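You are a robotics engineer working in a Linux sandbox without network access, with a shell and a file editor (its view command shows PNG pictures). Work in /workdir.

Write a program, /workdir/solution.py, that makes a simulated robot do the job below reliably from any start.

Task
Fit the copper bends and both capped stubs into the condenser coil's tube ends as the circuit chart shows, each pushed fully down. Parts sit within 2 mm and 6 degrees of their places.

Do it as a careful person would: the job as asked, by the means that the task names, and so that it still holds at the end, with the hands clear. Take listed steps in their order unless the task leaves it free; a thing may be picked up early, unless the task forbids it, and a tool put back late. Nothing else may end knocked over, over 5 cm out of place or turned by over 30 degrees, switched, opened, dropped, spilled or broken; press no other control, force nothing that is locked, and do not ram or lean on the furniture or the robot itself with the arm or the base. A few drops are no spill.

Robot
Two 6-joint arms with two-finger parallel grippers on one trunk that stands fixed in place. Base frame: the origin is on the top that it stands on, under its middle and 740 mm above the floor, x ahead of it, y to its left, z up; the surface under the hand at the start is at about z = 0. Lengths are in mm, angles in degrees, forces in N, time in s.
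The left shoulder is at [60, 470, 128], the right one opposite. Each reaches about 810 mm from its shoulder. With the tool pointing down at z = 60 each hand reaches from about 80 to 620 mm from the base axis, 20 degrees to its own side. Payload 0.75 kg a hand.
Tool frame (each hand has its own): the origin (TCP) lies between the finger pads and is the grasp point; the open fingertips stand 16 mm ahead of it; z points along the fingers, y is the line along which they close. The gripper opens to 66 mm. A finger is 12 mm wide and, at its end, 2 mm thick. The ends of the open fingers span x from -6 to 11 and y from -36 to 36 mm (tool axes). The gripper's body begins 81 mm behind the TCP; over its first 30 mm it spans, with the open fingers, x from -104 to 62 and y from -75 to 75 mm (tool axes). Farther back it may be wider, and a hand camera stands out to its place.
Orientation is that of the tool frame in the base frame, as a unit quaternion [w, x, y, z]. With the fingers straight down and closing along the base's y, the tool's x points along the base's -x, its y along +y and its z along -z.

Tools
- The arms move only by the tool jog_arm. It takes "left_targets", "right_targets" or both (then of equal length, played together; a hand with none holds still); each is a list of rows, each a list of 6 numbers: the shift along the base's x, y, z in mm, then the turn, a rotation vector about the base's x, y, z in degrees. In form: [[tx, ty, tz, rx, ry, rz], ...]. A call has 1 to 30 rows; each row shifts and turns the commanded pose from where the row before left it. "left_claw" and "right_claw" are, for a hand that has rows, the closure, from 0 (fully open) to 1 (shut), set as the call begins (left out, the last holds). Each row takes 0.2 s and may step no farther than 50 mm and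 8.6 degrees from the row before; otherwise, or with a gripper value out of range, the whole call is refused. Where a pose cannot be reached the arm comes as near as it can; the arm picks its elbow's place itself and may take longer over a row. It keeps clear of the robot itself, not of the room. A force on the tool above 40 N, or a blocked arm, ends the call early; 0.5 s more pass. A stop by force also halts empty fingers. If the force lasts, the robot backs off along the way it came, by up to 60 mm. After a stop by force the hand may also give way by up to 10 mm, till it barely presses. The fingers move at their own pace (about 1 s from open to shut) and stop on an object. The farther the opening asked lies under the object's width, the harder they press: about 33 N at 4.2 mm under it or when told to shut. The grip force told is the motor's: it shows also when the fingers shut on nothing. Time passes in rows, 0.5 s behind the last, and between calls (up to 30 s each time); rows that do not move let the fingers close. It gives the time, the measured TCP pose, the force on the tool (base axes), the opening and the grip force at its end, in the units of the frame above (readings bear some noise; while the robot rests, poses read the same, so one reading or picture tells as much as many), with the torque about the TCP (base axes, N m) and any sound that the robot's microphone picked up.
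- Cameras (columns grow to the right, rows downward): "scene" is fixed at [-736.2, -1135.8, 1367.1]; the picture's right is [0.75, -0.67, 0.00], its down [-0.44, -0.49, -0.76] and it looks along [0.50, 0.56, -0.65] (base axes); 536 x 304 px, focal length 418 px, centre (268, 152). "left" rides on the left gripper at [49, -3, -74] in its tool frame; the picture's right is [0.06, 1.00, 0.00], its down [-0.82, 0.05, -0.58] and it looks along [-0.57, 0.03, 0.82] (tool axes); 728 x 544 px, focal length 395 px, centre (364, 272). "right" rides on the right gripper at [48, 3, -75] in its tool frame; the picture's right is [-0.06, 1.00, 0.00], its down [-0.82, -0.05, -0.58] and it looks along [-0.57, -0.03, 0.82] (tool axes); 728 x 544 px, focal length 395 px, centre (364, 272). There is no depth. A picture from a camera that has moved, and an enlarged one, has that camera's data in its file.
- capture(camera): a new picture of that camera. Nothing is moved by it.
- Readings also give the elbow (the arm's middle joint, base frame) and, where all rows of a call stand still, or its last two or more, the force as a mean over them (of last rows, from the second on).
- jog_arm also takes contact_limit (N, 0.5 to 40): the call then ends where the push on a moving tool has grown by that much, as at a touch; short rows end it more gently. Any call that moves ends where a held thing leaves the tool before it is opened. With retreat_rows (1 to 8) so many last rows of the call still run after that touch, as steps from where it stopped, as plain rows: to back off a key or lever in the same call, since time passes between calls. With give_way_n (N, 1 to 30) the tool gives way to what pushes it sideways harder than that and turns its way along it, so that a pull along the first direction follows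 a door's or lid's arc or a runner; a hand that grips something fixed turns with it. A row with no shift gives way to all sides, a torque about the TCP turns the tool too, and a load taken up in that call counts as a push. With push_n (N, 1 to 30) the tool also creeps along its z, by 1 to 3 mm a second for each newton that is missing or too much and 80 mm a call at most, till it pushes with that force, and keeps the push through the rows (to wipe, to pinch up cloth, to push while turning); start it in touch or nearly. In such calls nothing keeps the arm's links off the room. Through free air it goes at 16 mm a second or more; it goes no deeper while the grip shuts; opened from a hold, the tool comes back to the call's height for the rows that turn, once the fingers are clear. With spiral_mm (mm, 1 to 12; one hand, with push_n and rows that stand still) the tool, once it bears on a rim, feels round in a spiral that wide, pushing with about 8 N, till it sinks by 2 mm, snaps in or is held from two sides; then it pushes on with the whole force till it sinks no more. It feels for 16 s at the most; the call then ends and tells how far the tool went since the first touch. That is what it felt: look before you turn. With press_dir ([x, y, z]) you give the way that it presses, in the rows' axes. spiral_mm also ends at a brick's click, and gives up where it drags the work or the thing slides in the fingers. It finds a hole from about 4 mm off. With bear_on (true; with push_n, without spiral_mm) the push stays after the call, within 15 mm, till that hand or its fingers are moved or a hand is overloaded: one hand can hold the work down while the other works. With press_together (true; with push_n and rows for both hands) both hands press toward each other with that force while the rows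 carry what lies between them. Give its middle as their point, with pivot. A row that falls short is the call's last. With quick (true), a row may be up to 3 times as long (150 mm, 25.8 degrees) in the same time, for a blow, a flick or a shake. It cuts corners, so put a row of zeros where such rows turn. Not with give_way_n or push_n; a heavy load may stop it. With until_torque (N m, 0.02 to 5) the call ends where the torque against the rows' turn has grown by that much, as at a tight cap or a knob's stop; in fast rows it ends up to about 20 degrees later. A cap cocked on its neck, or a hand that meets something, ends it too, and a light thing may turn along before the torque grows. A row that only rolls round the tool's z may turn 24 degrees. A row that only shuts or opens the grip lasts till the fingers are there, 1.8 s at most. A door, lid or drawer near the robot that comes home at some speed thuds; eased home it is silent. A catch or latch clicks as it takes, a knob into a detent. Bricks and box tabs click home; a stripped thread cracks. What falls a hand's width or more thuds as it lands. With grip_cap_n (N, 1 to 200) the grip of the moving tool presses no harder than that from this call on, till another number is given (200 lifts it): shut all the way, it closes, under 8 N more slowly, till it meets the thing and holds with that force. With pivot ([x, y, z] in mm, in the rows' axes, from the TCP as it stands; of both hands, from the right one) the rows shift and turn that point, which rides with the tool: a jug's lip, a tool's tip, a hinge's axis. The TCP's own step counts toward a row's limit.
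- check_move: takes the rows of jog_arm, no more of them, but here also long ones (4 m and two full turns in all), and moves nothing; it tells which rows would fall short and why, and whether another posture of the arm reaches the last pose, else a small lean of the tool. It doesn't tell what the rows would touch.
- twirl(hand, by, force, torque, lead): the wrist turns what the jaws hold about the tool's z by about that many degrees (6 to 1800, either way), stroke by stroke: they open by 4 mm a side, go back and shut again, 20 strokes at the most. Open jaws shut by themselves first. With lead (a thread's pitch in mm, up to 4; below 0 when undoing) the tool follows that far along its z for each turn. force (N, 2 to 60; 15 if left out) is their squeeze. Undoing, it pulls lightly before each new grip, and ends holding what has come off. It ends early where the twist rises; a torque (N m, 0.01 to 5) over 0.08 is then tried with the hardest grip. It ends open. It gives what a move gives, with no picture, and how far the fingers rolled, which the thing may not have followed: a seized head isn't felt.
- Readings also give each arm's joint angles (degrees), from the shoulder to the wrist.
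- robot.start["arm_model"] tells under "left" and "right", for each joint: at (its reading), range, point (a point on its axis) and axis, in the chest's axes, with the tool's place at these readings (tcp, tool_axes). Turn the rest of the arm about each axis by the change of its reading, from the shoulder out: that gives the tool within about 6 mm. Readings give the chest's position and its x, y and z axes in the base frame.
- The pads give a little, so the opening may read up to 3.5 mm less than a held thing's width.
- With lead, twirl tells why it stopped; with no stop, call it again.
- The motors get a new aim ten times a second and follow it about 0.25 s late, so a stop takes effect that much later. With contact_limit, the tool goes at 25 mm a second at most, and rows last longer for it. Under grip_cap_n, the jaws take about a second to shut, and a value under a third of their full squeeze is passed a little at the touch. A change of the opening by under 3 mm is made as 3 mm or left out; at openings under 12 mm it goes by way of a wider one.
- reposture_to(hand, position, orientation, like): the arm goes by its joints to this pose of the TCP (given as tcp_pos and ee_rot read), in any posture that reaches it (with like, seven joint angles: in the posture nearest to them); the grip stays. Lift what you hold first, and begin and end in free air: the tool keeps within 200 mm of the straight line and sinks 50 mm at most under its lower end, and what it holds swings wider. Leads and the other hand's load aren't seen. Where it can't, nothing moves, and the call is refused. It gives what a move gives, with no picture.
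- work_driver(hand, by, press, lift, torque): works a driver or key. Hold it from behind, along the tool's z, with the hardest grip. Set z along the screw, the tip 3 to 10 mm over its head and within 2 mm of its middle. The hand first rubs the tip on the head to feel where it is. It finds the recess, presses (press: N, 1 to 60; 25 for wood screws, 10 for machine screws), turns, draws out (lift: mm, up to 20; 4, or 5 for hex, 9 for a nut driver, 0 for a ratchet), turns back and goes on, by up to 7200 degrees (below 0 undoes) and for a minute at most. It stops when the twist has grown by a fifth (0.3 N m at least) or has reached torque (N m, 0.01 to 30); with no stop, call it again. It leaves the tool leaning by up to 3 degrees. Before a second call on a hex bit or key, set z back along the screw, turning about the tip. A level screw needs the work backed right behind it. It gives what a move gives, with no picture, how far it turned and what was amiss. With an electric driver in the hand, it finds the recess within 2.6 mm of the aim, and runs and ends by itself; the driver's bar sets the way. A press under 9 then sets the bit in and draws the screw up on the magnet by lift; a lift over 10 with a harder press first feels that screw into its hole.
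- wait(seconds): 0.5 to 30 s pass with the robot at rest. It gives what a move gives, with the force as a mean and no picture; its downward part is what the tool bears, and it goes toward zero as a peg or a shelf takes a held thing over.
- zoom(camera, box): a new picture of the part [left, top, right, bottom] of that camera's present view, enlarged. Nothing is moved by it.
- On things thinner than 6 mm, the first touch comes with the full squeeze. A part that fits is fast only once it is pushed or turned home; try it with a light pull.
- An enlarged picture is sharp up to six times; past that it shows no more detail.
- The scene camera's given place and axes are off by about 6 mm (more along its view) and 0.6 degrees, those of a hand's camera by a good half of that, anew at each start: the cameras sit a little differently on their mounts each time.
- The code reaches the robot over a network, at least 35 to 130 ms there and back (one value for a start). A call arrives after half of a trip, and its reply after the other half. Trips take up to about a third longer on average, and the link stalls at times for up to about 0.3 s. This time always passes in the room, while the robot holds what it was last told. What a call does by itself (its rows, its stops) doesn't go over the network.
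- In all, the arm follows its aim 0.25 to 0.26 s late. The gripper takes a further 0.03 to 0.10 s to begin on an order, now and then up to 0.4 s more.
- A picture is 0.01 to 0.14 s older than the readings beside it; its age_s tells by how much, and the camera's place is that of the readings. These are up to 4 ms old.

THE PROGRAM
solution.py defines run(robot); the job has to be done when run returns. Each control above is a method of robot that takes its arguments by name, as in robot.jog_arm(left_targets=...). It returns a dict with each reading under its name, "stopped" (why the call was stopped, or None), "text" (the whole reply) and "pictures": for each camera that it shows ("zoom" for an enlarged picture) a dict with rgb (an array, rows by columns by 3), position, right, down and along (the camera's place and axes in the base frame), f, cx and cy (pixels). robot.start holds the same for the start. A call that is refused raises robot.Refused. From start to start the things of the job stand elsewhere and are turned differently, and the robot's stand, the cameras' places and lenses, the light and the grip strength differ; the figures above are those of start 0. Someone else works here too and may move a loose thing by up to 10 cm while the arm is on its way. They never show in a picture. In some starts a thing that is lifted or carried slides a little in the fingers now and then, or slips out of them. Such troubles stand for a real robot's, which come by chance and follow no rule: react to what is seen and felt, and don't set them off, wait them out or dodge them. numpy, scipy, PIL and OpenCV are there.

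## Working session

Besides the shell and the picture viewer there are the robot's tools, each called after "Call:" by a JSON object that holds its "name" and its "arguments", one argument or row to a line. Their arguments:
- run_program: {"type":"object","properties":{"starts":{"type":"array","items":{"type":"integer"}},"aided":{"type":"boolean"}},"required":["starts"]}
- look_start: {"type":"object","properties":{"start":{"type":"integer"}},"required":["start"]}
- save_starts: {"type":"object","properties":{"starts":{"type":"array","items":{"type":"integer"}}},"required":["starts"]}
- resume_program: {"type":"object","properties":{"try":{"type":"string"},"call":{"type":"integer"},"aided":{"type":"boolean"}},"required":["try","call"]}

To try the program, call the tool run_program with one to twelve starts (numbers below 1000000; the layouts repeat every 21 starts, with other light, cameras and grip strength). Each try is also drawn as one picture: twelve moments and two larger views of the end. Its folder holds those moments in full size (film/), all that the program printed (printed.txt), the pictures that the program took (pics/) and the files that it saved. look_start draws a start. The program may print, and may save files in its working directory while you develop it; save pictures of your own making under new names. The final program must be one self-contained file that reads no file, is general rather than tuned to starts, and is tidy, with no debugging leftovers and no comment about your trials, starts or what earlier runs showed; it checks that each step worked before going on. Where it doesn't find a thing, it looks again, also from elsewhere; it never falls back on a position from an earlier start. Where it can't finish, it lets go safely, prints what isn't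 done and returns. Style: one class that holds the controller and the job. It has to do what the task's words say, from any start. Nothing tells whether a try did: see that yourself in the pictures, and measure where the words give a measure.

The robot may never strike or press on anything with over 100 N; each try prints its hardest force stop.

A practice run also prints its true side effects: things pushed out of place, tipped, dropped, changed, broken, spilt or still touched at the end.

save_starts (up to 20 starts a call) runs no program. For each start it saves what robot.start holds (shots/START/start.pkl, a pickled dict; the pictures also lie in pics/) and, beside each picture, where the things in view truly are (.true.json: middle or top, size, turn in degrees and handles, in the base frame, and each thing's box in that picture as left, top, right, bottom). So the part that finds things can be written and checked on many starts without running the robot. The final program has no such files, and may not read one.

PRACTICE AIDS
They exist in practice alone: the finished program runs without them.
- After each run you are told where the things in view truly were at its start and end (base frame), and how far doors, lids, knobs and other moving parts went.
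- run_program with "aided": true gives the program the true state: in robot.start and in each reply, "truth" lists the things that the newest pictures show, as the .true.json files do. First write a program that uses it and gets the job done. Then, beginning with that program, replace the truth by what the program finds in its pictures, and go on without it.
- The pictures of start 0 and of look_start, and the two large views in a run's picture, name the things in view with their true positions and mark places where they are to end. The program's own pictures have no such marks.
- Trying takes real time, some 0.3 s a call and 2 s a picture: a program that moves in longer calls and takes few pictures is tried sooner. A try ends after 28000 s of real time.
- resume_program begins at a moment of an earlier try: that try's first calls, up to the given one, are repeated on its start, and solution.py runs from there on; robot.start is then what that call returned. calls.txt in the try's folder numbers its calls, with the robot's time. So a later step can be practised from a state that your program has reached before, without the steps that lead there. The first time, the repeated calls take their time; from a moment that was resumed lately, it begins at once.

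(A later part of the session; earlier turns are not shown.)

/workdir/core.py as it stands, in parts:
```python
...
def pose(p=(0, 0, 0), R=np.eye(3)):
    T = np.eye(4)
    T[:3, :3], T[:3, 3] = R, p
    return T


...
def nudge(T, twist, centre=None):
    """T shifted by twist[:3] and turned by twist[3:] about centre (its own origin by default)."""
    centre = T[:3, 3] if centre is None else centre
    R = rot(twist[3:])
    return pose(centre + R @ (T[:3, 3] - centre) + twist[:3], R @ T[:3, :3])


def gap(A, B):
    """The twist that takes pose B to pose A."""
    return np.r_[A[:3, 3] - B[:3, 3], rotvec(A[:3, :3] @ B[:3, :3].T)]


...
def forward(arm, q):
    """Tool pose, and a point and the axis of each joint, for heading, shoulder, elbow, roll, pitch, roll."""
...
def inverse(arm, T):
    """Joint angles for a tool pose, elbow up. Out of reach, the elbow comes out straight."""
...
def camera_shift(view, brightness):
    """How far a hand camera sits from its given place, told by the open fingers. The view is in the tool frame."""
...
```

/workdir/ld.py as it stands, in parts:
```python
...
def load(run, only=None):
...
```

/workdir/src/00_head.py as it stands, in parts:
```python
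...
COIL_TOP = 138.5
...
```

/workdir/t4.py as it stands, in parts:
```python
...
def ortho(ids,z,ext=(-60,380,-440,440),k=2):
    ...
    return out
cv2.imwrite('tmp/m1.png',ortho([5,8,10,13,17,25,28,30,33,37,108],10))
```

View /workdir/tmp/m1.png

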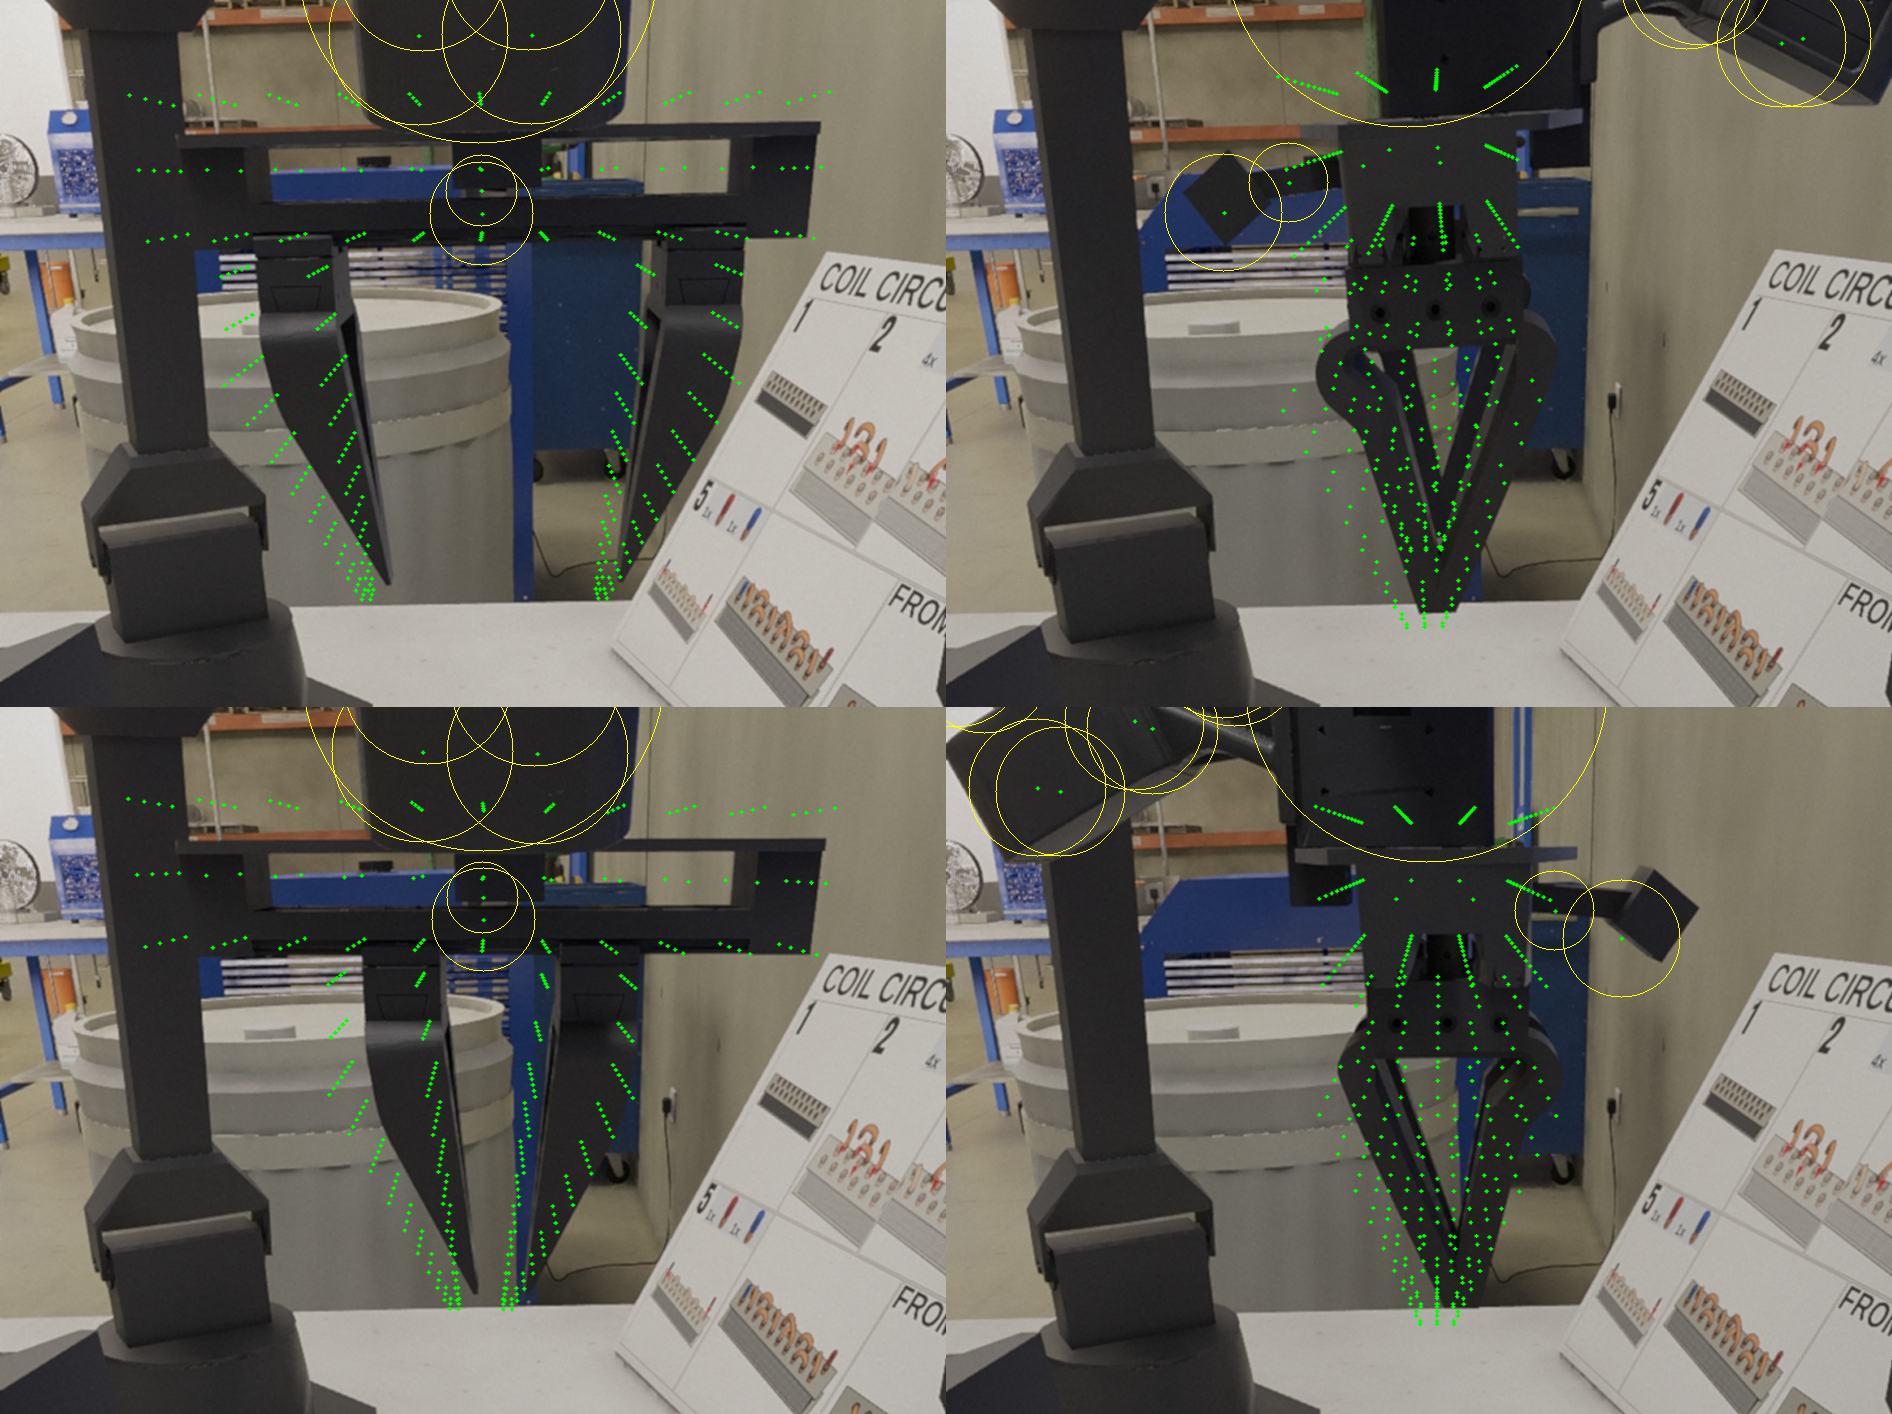

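```bash
cd /workdir && cat > t8.py <<'E'
from ld import *
vs,me=load('008_start1',only=[]); st=pickle.load(open('shots/1/start.pkl','rb'))
def rd(s,h):
    w,x,y,z=s[h+'_ee_rot']; return pose(s[h+'_tcp_pos'],Rotation.from_quat([x,y,z,w]).as_matrix())
h='left'; C=rd(st,h); arm=me.arm[h]; qp=cp=inverse(arm,C); t0=0
for n,(name,kw,r) in enumerate(me.calls):
    if name=='jog_arm' and h+'_targets' in kw:
        for row in kw[h+'_targets']: C=nudge(C,np.array(row))
        q=inverse(arm,rd(r,h)); c=inverse(arm,C); J=[0,1,2,4]
        if 30<n<80: print(n,len(kw[h+'_targets']),'%.1f'%(r['time_s']-t0),'dcmd',(c-cp)[J],'dq',(q-qp)[J],'lag',(c-q)[J],'F',np.array(r[h+'_force']))
        qp,cp,t0=q,c,r['time_s']
print(me.calls[40][2]['text'])
E
python3 t8.py
```

```text
32 13 35.2 dcmd [-35.59  36.   -12.18 -24.66] dq [-36.28  34.64  -9.97 -24.03] lag [-0.8   0.93 -0.58 -1.16] F [-5.8  7.7 -3.3]
33 2 1.1 dcmd [-0.07 -0.94 -0.64  0.61] dq [-0.07 -0.01 -0.78  0.38] lag [-0.79  0.   -0.44 -0.94] F [-2.5  4.7 -6. ]
34 2 1.0 dcmd [ 0.01 -0.13  0.99  0.14] dq [-0.03 -0.06  0.14  0.03] lag [-0.75 -0.08  0.41 -0.83] F [ 4.5 -7.4  3.7]
35 2 1.1 dcmd [ 0.38 -0.07 -0.01  0.09] dq [ 0.27  0.01 -0.05  0.18] lag [-0.64 -0.16  0.45 -0.92] F [ 2.8 -5.5  0.9]
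36 2 1.0 dcmd [-0.21  1.04  0.25 -0.96] dq [-0.02  0.    0.23 -0.86] lag [-0.83  0.88  0.47 -1.03] F [ 1.1 -0.3  4.7]
37 2 1.1 dcmd [-0.03  0.06 -0.01  0.61] dq [-0.19  0.36 -0.05  0.63] lag [-0.66  0.58  0.51 -1.05] F [-1.6  2.4  0.9]
38 2 1.0 dcmd [ 0.39 -1.03  0.11 -0.62] dq [ 0.42 -0.05  0.07 -0.35] lag [-0.69 -0.39  0.55 -1.33] F [ 4.4 -5.2  0. ]
39 2 1.1 dcmd [-0.48 -0.48  0.27  0.56] dq [-0.45 -0.14  0.08  0.44] lag [-0.72 -0.74  0.74 -1.21] F [ 6.1 -9.   0.2]
40 2 1.1 dcmd [ 0.4  -0.36  0.22 -0.62] dq [ 0.3  -0.32  0.05 -0.25] lag [-0.62 -0.79  0.92 -1.57] F [ 7.1 -9.9  3.8]
41 2 1.0 dcmd [-0.4  -0.04  0.17 -0.11] dq [-0.07 -0.31  0.52 -0.47] lag [-0.94 -0.51  0.57 -1.21] F [ 5.8 -9.2  1.3]
42 2 1.1 dcmd [ 0.79  1.    0.02 -0.03] dq [ 0.51 -0.05  0.13 -0.05] lag [-0.66  0.54  0.46 -1.19] F [ 2.2 -3.   2. ]
43 2 1.0 dcmd [-0.4   0.35 -0.66  0.05] dq [-0.18  0.31 -0.13  0.14] lag [-0.87  0.58 -0.07 -1.29] F [-5.4  8.7 -5. ]
44 2 1.1 dcmd [ 0.4   0.03  0.02 -0.39] dq [ 0.23 -0.02 -0.   -0.24] lag [-0.7   0.63 -0.05 -1.44] F [-3.7  5.  -2.4]
45 2 1.1 dcmd [-0.77  0.31 -0.34  0.7 ] dq [-0.75 -0.04  0.01 -0.04] lag [-0.72  0.98 -0.4  -0.7 ] F [-2.9  4.8 -1.5]
46 2 1.0 dcmd [ 0.4   0.33 -0.32  0.23] dq [ 0.3   0.91 -0.72  0.67] lag [-0.62  0.4   0.   -1.14] F [-5.8  9.  -4.7]
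47 2 1.1 dcmd [-0.41 -0.99  1.   -0.6 ] dq [-0.18 -0.12  0.15 -0.27] lag [-0.85 -0.47  0.86 -1.47] F [ 5.8 -9.3  3.8]
48 2 1.1 dcmd [-0.15 -0.56  0.79 -0.57] dq [-0.07 -0.44  0.96 -0.72] lag [-0.94 -0.59  0.69 -1.33] F [  7.1 -10.6   3.3]
49 2 1.0 dcmd [-0.   -0.13 -0.99  0.59] dq [-0.04 -0.12 -0.03  0.25] lag [-0.9  -0.6  -0.26 -0.98] F [-0.4  0.3 -5.3]
50 2 1.1 dcmd [ 0.04 -0.01 -0.11 -0.63] dq [-0.03 -0.16 -0.1  -0.41] lag [-0.83 -0.44 -0.28 -1.2 ] F [ 2.7 -3.5 -3.2]
51 2 1.1 dcmd [-0.66 -0.43  1.47  0.54] dq [-0.61 -0.15  0.38  0.42] lag [-0.88 -0.72  0.81 -1.08] F [  7.8 -10.1   2.5]
52 2 1.0 dcmd [ 0.4  -0.13  0.15 -0.62] dq [ 0.05 -0.15  0.23 -0.08] lag [-0.52 -0.69  0.73 -1.62] F [ 5.9 -9.7  2.2]
53 2 1.1 dcmd [ 0.02  0.03 -0.97 -0.19] dq [ 0.3  -0.19  0.08 -0.78] lag [-0.8  -0.47 -0.32 -1.03] F [ 1.8 -4.  -1.4]
54 2 1.0 dcmd [-0.83  0.95  1.19  0.29] dq [-0.66  0.1   0.19  0.19] lag [-0.96  0.37  0.67 -0.93] F [ 1.7 -2.9  3.4]
55 2 1.1 dcmd [-0.04  0.12  0.01  0.02] dq [-0.05  0.    0.2  -0.11] lag [-0.96  0.49  0.48 -0.8 ] F [ 1.9 -3.4  3.8]
56 2 1.0 dcmd [ 0.    0.11 -0.99  0.16] dq [-0.03 -0.04 -0.26  0.4 ] lag [-0.92  0.64 -0.25 -1.04] F [-4.9  8.5 -4.7]
57 7 2.1 dcmd [ -7.22  25.83 -40.31  14.75] dq [ -7.66  26.05 -40.44  14.57] lag [-0.48  0.43 -0.12 -0.85] F [-8.2 16.8 -7.3]
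58 2 1.1 dcmd [ 0.25 -0.99  1.12 -0.77] dq [-0.03  0.04  0.23 -0.52] lag [-0.2  -0.6   0.77 -1.1 ] F [  6.6 -12.5   6.2]
59 2 1.0 dcmd [ 0.1  -0.62  0.84 -0.22] dq [ 0.24  0.12  0.79 -0.19] lag [-0.33 -1.34  0.82 -1.13] F [  8.7 -16.9   4.6]
60 2 1.1 dcmd [-0.4  -0.72  0.03 -0.03] dq [-0.2  -1.12  0.88 -0.49] lag [-0.54 -0.93 -0.02 -0.67] F [  7.1 -14.4   3.3]
61 2 1.0 dcmd [ 0.58 -0.52  1.26 -0.73] dq [ 0.43 -0.59  1.33 -0.85] lag [-0.38 -0.87 -0.1  -0.55] F [ 4.3 -8.4 -1. ]
62 2 1.1 dcmd [-0.39  0.97 -0.95  0.57] dq [-0.13 -0.04 -0.79  0.7 ] lag [-0.64  0.15 -0.25 -0.68] F [-6.  14.3 -6.4]
63 2 1.0 dcmd [-0.04  0.5  -0.11 -0.58] dq [-0.12  0.01  0.   -0.48] lag [-0.56  0.64 -0.36 -0.78] F [-0.6  2.3  1.9]
64 2 1.1 dcmd [ 0.5  -1.25  2.14 -0.5 ] dq [ 0.34  0.13  1.87 -0.66] lag [-0.4  -0.74 -0.09 -0.62] F [  9.  -19.4   6.4]
65 2 1.1 dcmd [-0.4  -0.34 -1.03  0.6 ] dq [-0.14 -0.11 -0.74  0.63] lag [-0.65 -0.97 -0.38 -0.65] F [-0.3  1.1 -6.3]
66 2 1.2 dcmd [-0.01 -0.25 -0.01 -0.62] dq [-0.09  0.02 -0.62  0.08] lag [-0.57 -1.25  0.23 -1.35] F [ 1.  -3.7 -2.4]
67 2 1.1 dcmd [-0.03 -0.69  2.05 -0.83] dq [-0.02 -0.82  1.95 -1.28] lag [-0.58 -1.12  0.33 -0.9 ] F [  8.8 -19.4   6.2]
68 2 1.0 dcmd [ 0.01  0.98 -0.97  0.58] dq [-0.2  -0.16  0.31 -0.14] lag [-0.37  0.03 -0.95 -0.17] F [-3.3  7.1 -5.5]
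69 2 1.1 dcmd [ 0.32  0.3  -0.6   0.57] dq [ 0.25 -0.05 -0.9   0.93] lag [-0.3   0.38 -0.66 -0.53] F [-4.1  8.3 -3.7]
70 2 1.0 dcmd [ 0.2   0.52  0.02 -0.49] dq [ 0.23  0.12 -0.24 -0.49] lag [-0.34  0.78 -0.4  -0.54] F [-1.9  4.6  1.8]
71 2 1.1 dcmd [-0.4   0.42  0.67  0.61] dq [-0.18  0.5   0.18  0.58] lag [-0.55  0.7   0.09 -0.5 ] F [0.  0.  3.8]
72 2 1.0 dcmd [ 0.39 -1.02  0.11 -0.61] dq [ 0.16  0.01  0.08 -0.09] lag [-0.31 -0.34  0.11 -1.02] F [ 0.4 -0.9 -0.1]
73 2 1.1 dcmd [-0.64  1.09  0.04 -0.5 ] dq [-0.43  0.44  0.19 -0.61] lag [-0.53  0.3  -0.04 -0.9 ] F [-3.2  7.6 -1.7]
74 2 1.1 dcmd [ 0.39 -1.03 -0.92  0.56] dq [ 0.16  0.   -0.74  0.41] lag [-0.3  -0.73 -0.23 -0.75] F [-2.6  5.2 -6.4]
75 2 1.0 dcmd [-0.04 -0.36  1.01 -0.6 ] dq [ 0.06  0.04 -0.11 -0.25] lag [-0.4  -1.13  0.9  -1.1 ] F [  6.8 -16.    6.2]
76 2 1.1 dcmd [-0.44 -0.59  0.99 -0.14] dq [-0.29 -0.59  1.68 -0.66] lag [-0.55 -1.13  0.21 -0.58] F [  8.9 -19.5   6.4]
77 2 1.0 dcmd [ 0.4  -0.01 -1.02  0.6 ] dq [ 0.23 -0.12 -0.17  0.41] lag [-0.38 -1.02 -0.63 -0.39] F [ 0.5 -1.1 -6.2]
78 2 1.0 dcmd [-0.4   0.97 -0.4   0.06] dq [-0.08 -0.06 -0.19 -0.  ] lag [-0.7   0.   -0.85 -0.33] F [ 0.9 -2.  -0.2]
79 2 1.1 dcmd [-0.27 -0.06  1.47 -1.04] dq [-0.3  -0.01  1.06 -1.  ] lag [-0.67 -0.05 -0.43 -0.36] F [  6.  -12.5   5.7]
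time_s: 82.5
left_tcp_pos: [284.5, 144.1, 199.3]
left_ee_rot: [0.015, 0.514, 0.858, 0.013]
left_force: [7.1, -9.9, 3.8]
left_torque: [0.23, 0.15, 0.01]
left_width: 65.9
left_finger_force: 0.0
left_joint angles: [56.5, 6.5, 0.0, 87.4, -2.2, 85.2, -5.2]
left_elbow: [111.0, 392.0, 418.9]
right_tcp_pos: [249.0, -408.1, 325.7]
right_ee_rot: [0.015, 0.008, 1.0, -0.022]
right_force: [2.6, 1.1, 0.4]
right_torque: [-0.02, -0.2, 0.0]
right_width: 65.9
right_finger_force: 0.0
right_joint angles: [21.1, -27.4, 0.0, 97.2, -3.2, 109.5, 21.0]
right_elbow: [-19.9, -501.0, 421.8]
left joints allow a turn about the tool's z of: [170.0, -180.0]
chest position: [0.1, 0.1, 128.0]
chest axes: [[1.0, 0.0, 0.0], [0.0, 1.0, 0.0], [0.0, 0.0, 1.0]]
```

```bash
cd /workdir && cat > t8.py <<'E'
from ld import *
vs,me=load('008_start1',only=[]); st=pickle.load(open('shots/1/start.pkl','rb'))
def rd(s,h):
    w,x,y,z=s[h+'_ee_rot']; return pose(s[h+'_tcp_pos'],Rotation.from_quat([x,y,z,w]).as_matrix())
h='left'; C=rd(st,h); arm=me.arm[h]; kp=np.array([43,265,227,10,37,10.4]); Dp=Cp=C; X=[]
for n,(name,kw,r) in enumerate(me.calls):
    if name=='jog_arm' and h+'_targets' in kw:
        for row in kw[h+'_targets']: C=nudge(C,np.array(row))
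        q=inverse(arm,rd(r,h)); c=inverse(arm,C); T,P,A=forward(arm,q)
        tau=-(np.cross(A,(T[:3,3]-P)/1000)@r[h+'_force']+A@r[h+'_torque']); D=forward(arm,q+np.degrees(tau/kp))[0]
        if 32<n<80 and n!=57: X.append(np.r_[n,c-q,tau])
        if 55<n<80: print(n,'tau',tau,'dC',gap(C,Cp)[:3],'dD',gap(D,Dp)[:3],'C-D',gap(C,D))
        Dp,Cp=D,C
X=np.array(X)
for j in range(6): 
    m=X[:,0]<57; print(j,np.polyfit(X[m,7+j],X[m,1+j],1),np.corrcoef(X[m,7+j],X[m,1+j])[0,1].round(2),np.degrees(1/kp[j]).round(2),X[:,7+j].min().round(2),X[:,7+j].max().round(2))
E
python3 t8.py
```

```text
56 tau [-0.21 -0.91 -3.35  0.04 -1.69 -0.01] dC [ 3.38 -2.1   4.52] dD [  9.4  -15.99  12.83] C-D [-3.93  5.4  -9.15  3.06  0.62  0.69]
57 tau [ 0.14 -2.07 -4.7   0.21 -3.45 -0.04] dC [   2.97 -128.7     5.47] dD [  11.19 -136.5    11.26] C-D [-12.15  13.2  -14.93   5.87   2.58  -0.04]
58 tau [-0.35  1.9   3.74 -0.29  2.57  0.04] dC [-0.05  1.67  2.92] dD [-29.12  25.81 -21.67] C-D [ 16.92 -10.93   9.66  -4.7   -4.85   0.78]
59 tau [-0.3   0.92  4.17 -0.28  3.61  0.01] dC [-0.56  2.26  1.04] dD [-1.82  7.51 -3.09] C-D [ 18.18 -16.17  13.78  -6.62  -5.95   0.3 ]
60 tau [-0.12  0.45  3.4  -0.03  3.12  0.02] dC [-2.02  0.05  6.28] dD [6.43 1.76 6.78] C-D [  9.72 -17.88  13.28  -6.21  -4.3   -0.07]
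61 tau [-0.11 -0.88  1.48 -0.14  2.15  0.01] dC [ 2.5   2.9  -2.06] dD [ 2.28 -4.18  2.62] C-D [  9.94 -10.8    8.6   -3.8   -3.83   0.34]
62 tau [-0.43 -1.8  -4.04  0.03 -2.83  0.03] dC [-0.85 -2.49 -3.55] dD [ 11.86 -27.59  14.84] C-D [-2.77 14.29 -9.79  4.97  1.08  0.89]
63 tau [-0.22  0.82 -0.1  -0.   -0.77 -0.02] dC [ 0.92 -2.82 -3.8 ] dD [ -2.95  11.09 -11.42] C-D [ 1.11  0.39 -2.18  0.84 -0.68  0.6 ]
64 tau [ 0.15  1.65  5.22 -0.1   4.04  0.04] dC [ 0.09  6.42 -0.3 ] dD [-10.56  30.98 -18.02] C-D [ 11.76 -24.18  15.55  -7.84  -5.44  -0.08]
65 tau [-0.08 -2.82 -1.79  0.07  0.04 -0.02] dC [-1.48 -1.08  8.54] dD [ 11.37 -22.68  21.  ] C-D [-1.09 -2.57  3.09 -0.58 -1.15 -0.5 ]
66 tau [ 0.33 -1.61 -0.26  0.1   0.61  0.01] dC [-0.87 -2.42  2.29] dD [ 1.99  3.64 -1.37] C-D [-3.95 -8.63  6.74 -2.44 -1.66 -0.84]
67 tau [ 0.26  1.43  5.11  0.05  4.03 -0.01] dC [-0.1   3.96 -4.69] dD [-10.75  20.95 -14.41] C-D [  6.7  -25.63  16.46  -8.26  -4.86  -0.71]
68 tau [ 0.01 -2.01 -2.72  0.02 -1.36 -0.05] dC [-0.76 -2.46 -3.63] dD [  9.52 -32.33  15.79] C-D [-3.58  4.23 -2.96  2.16  0.37 -0.17]
69 tau [ 0.05 -1.05 -2.45 -0.03 -1.72  0.  ] dC [2.01 0.87 0.42] dD [ 0.8  -0.94  2.89] C-D [-2.37  6.05 -5.43  2.87  0.2  -0.02]
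70 tau [-0.17  1.   -0.51  0.01 -1.25  0.01] dC [ 4.09 -0.58 -4.54] dD [ 0.09  0.94 -6.39] C-D [ 1.63  4.52 -3.58  2.04 -0.4   0.24]
71 tau [-0.01  2.24  1.47  0.05  0.34  0.03] dC [-4.28  1.91 -7.25] dD [ -3.01  11.46 -10.61] C-D [ 0.36 -5.03 -0.22 -0.68 -1.24  0.06]
72 tau [-0.02 -0.34 -0.09  0.01 -0.03  0.03] dC [1.88 0.2  8.39] dD [ 0.05 -2.84  6.28] C-D [ 2.18 -1.99  1.89 -0.6  -1.41  0.51]
73 tau [-0.18 -0.49 -2.02  0.07 -1.79 -0.02] dC [-2.37 -4.3  -9.67] dD [  2.77 -13.05  -1.47] C-D [-2.95  6.76 -6.32  2.79  0.45  0.14]
74 tau [ 0.03 -2.53 -2.55 -0.04 -0.86  0.02] dC [ 1.38  1.25 13.87] dD [-0.34  4.87  8.12] C-D [-1.23  3.14 -0.56  1.11 -0.49 -0.01]
75 tau [ 0.39  1.73  4.42 -0.05  3.22  0.02] dC [-0.99  0.82 -2.18] dD [ -6.84  24.18 -16.53] C-D [  4.62 -20.23  13.79  -6.65  -4.24  -0.86]
76 tau [ 0.18  1.64  5.27 -0.1   4.05 -0.01] dC [-4.71  1.12 -0.09] dD [-8.77  5.09 -3.85] C-D [  8.68 -24.2   17.55  -8.05  -5.15  -0.65]
77 tau [-0.04 -2.92 -1.39 -0.04  0.5   0.06] dC [3.49 0.82 5.39] dD [  9.2  -19.96  17.75] C-D [ 2.97 -3.42  5.2  -1.19 -1.84  0.18]
78 tau [ 0.06 -0.52  0.03  0.08  0.16 -0.04] dC [-0.71 -2.74 -6.27] dD [ 3.48 -0.45 -4.79] C-D [-1.22 -5.71  3.72 -0.81 -1.42 -0.41]
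79 tau [-0.08  1.77  3.82  0.01  2.52  0.04] dC [-1.81 -0.13 -7.11] dD [-10.37  11.4  -14.21] C-D [  7.33 -17.24  10.82  -5.06  -3.71  -0.03]
0 [ 0.04 -0.78] 0.06 1.33 -0.43 0.39
1 [ 0.14 -0.  ] 0.23 0.22 -2.92 2.24
2 [0.15 0.19] 0.86 0.25 -4.04 5.27
3 [1.03 1.24] 0.7 5.73 -0.37 0.25
4 [-0.04 -1.11] -0.26 1.55 -2.83 4.05
5 [ 1.09 -0.96] 0.14 5.51 -0.05 0.06
```

```bash
cd /workdir
python3 - <<'E'
import re
s=open('t4.py').read()
s=s[:s.index("cv2.imwrite('tmp/m1.png'")]+"""
cv2.imwrite('tmp/m1.png',np.vstack([ortho([i],19,(85,195,-320,320),3) for i in (108,126,37)]))
print(me.arm['left'].limits)
"""
open('t4b.py','w').write(s)
E
python3 t4b.py | tail -7
```

```text
163 [-1.4  -1.62 -2.15 -0.65 -0.44 -0.  ] 101 0.7
[[-175.    175.  ]
 [ -92.79   81.21]
 [  -9.21  166.79]
 [-175.    175.  ]
 [-105.    126.  ]
 [-175.    175.  ]]
```

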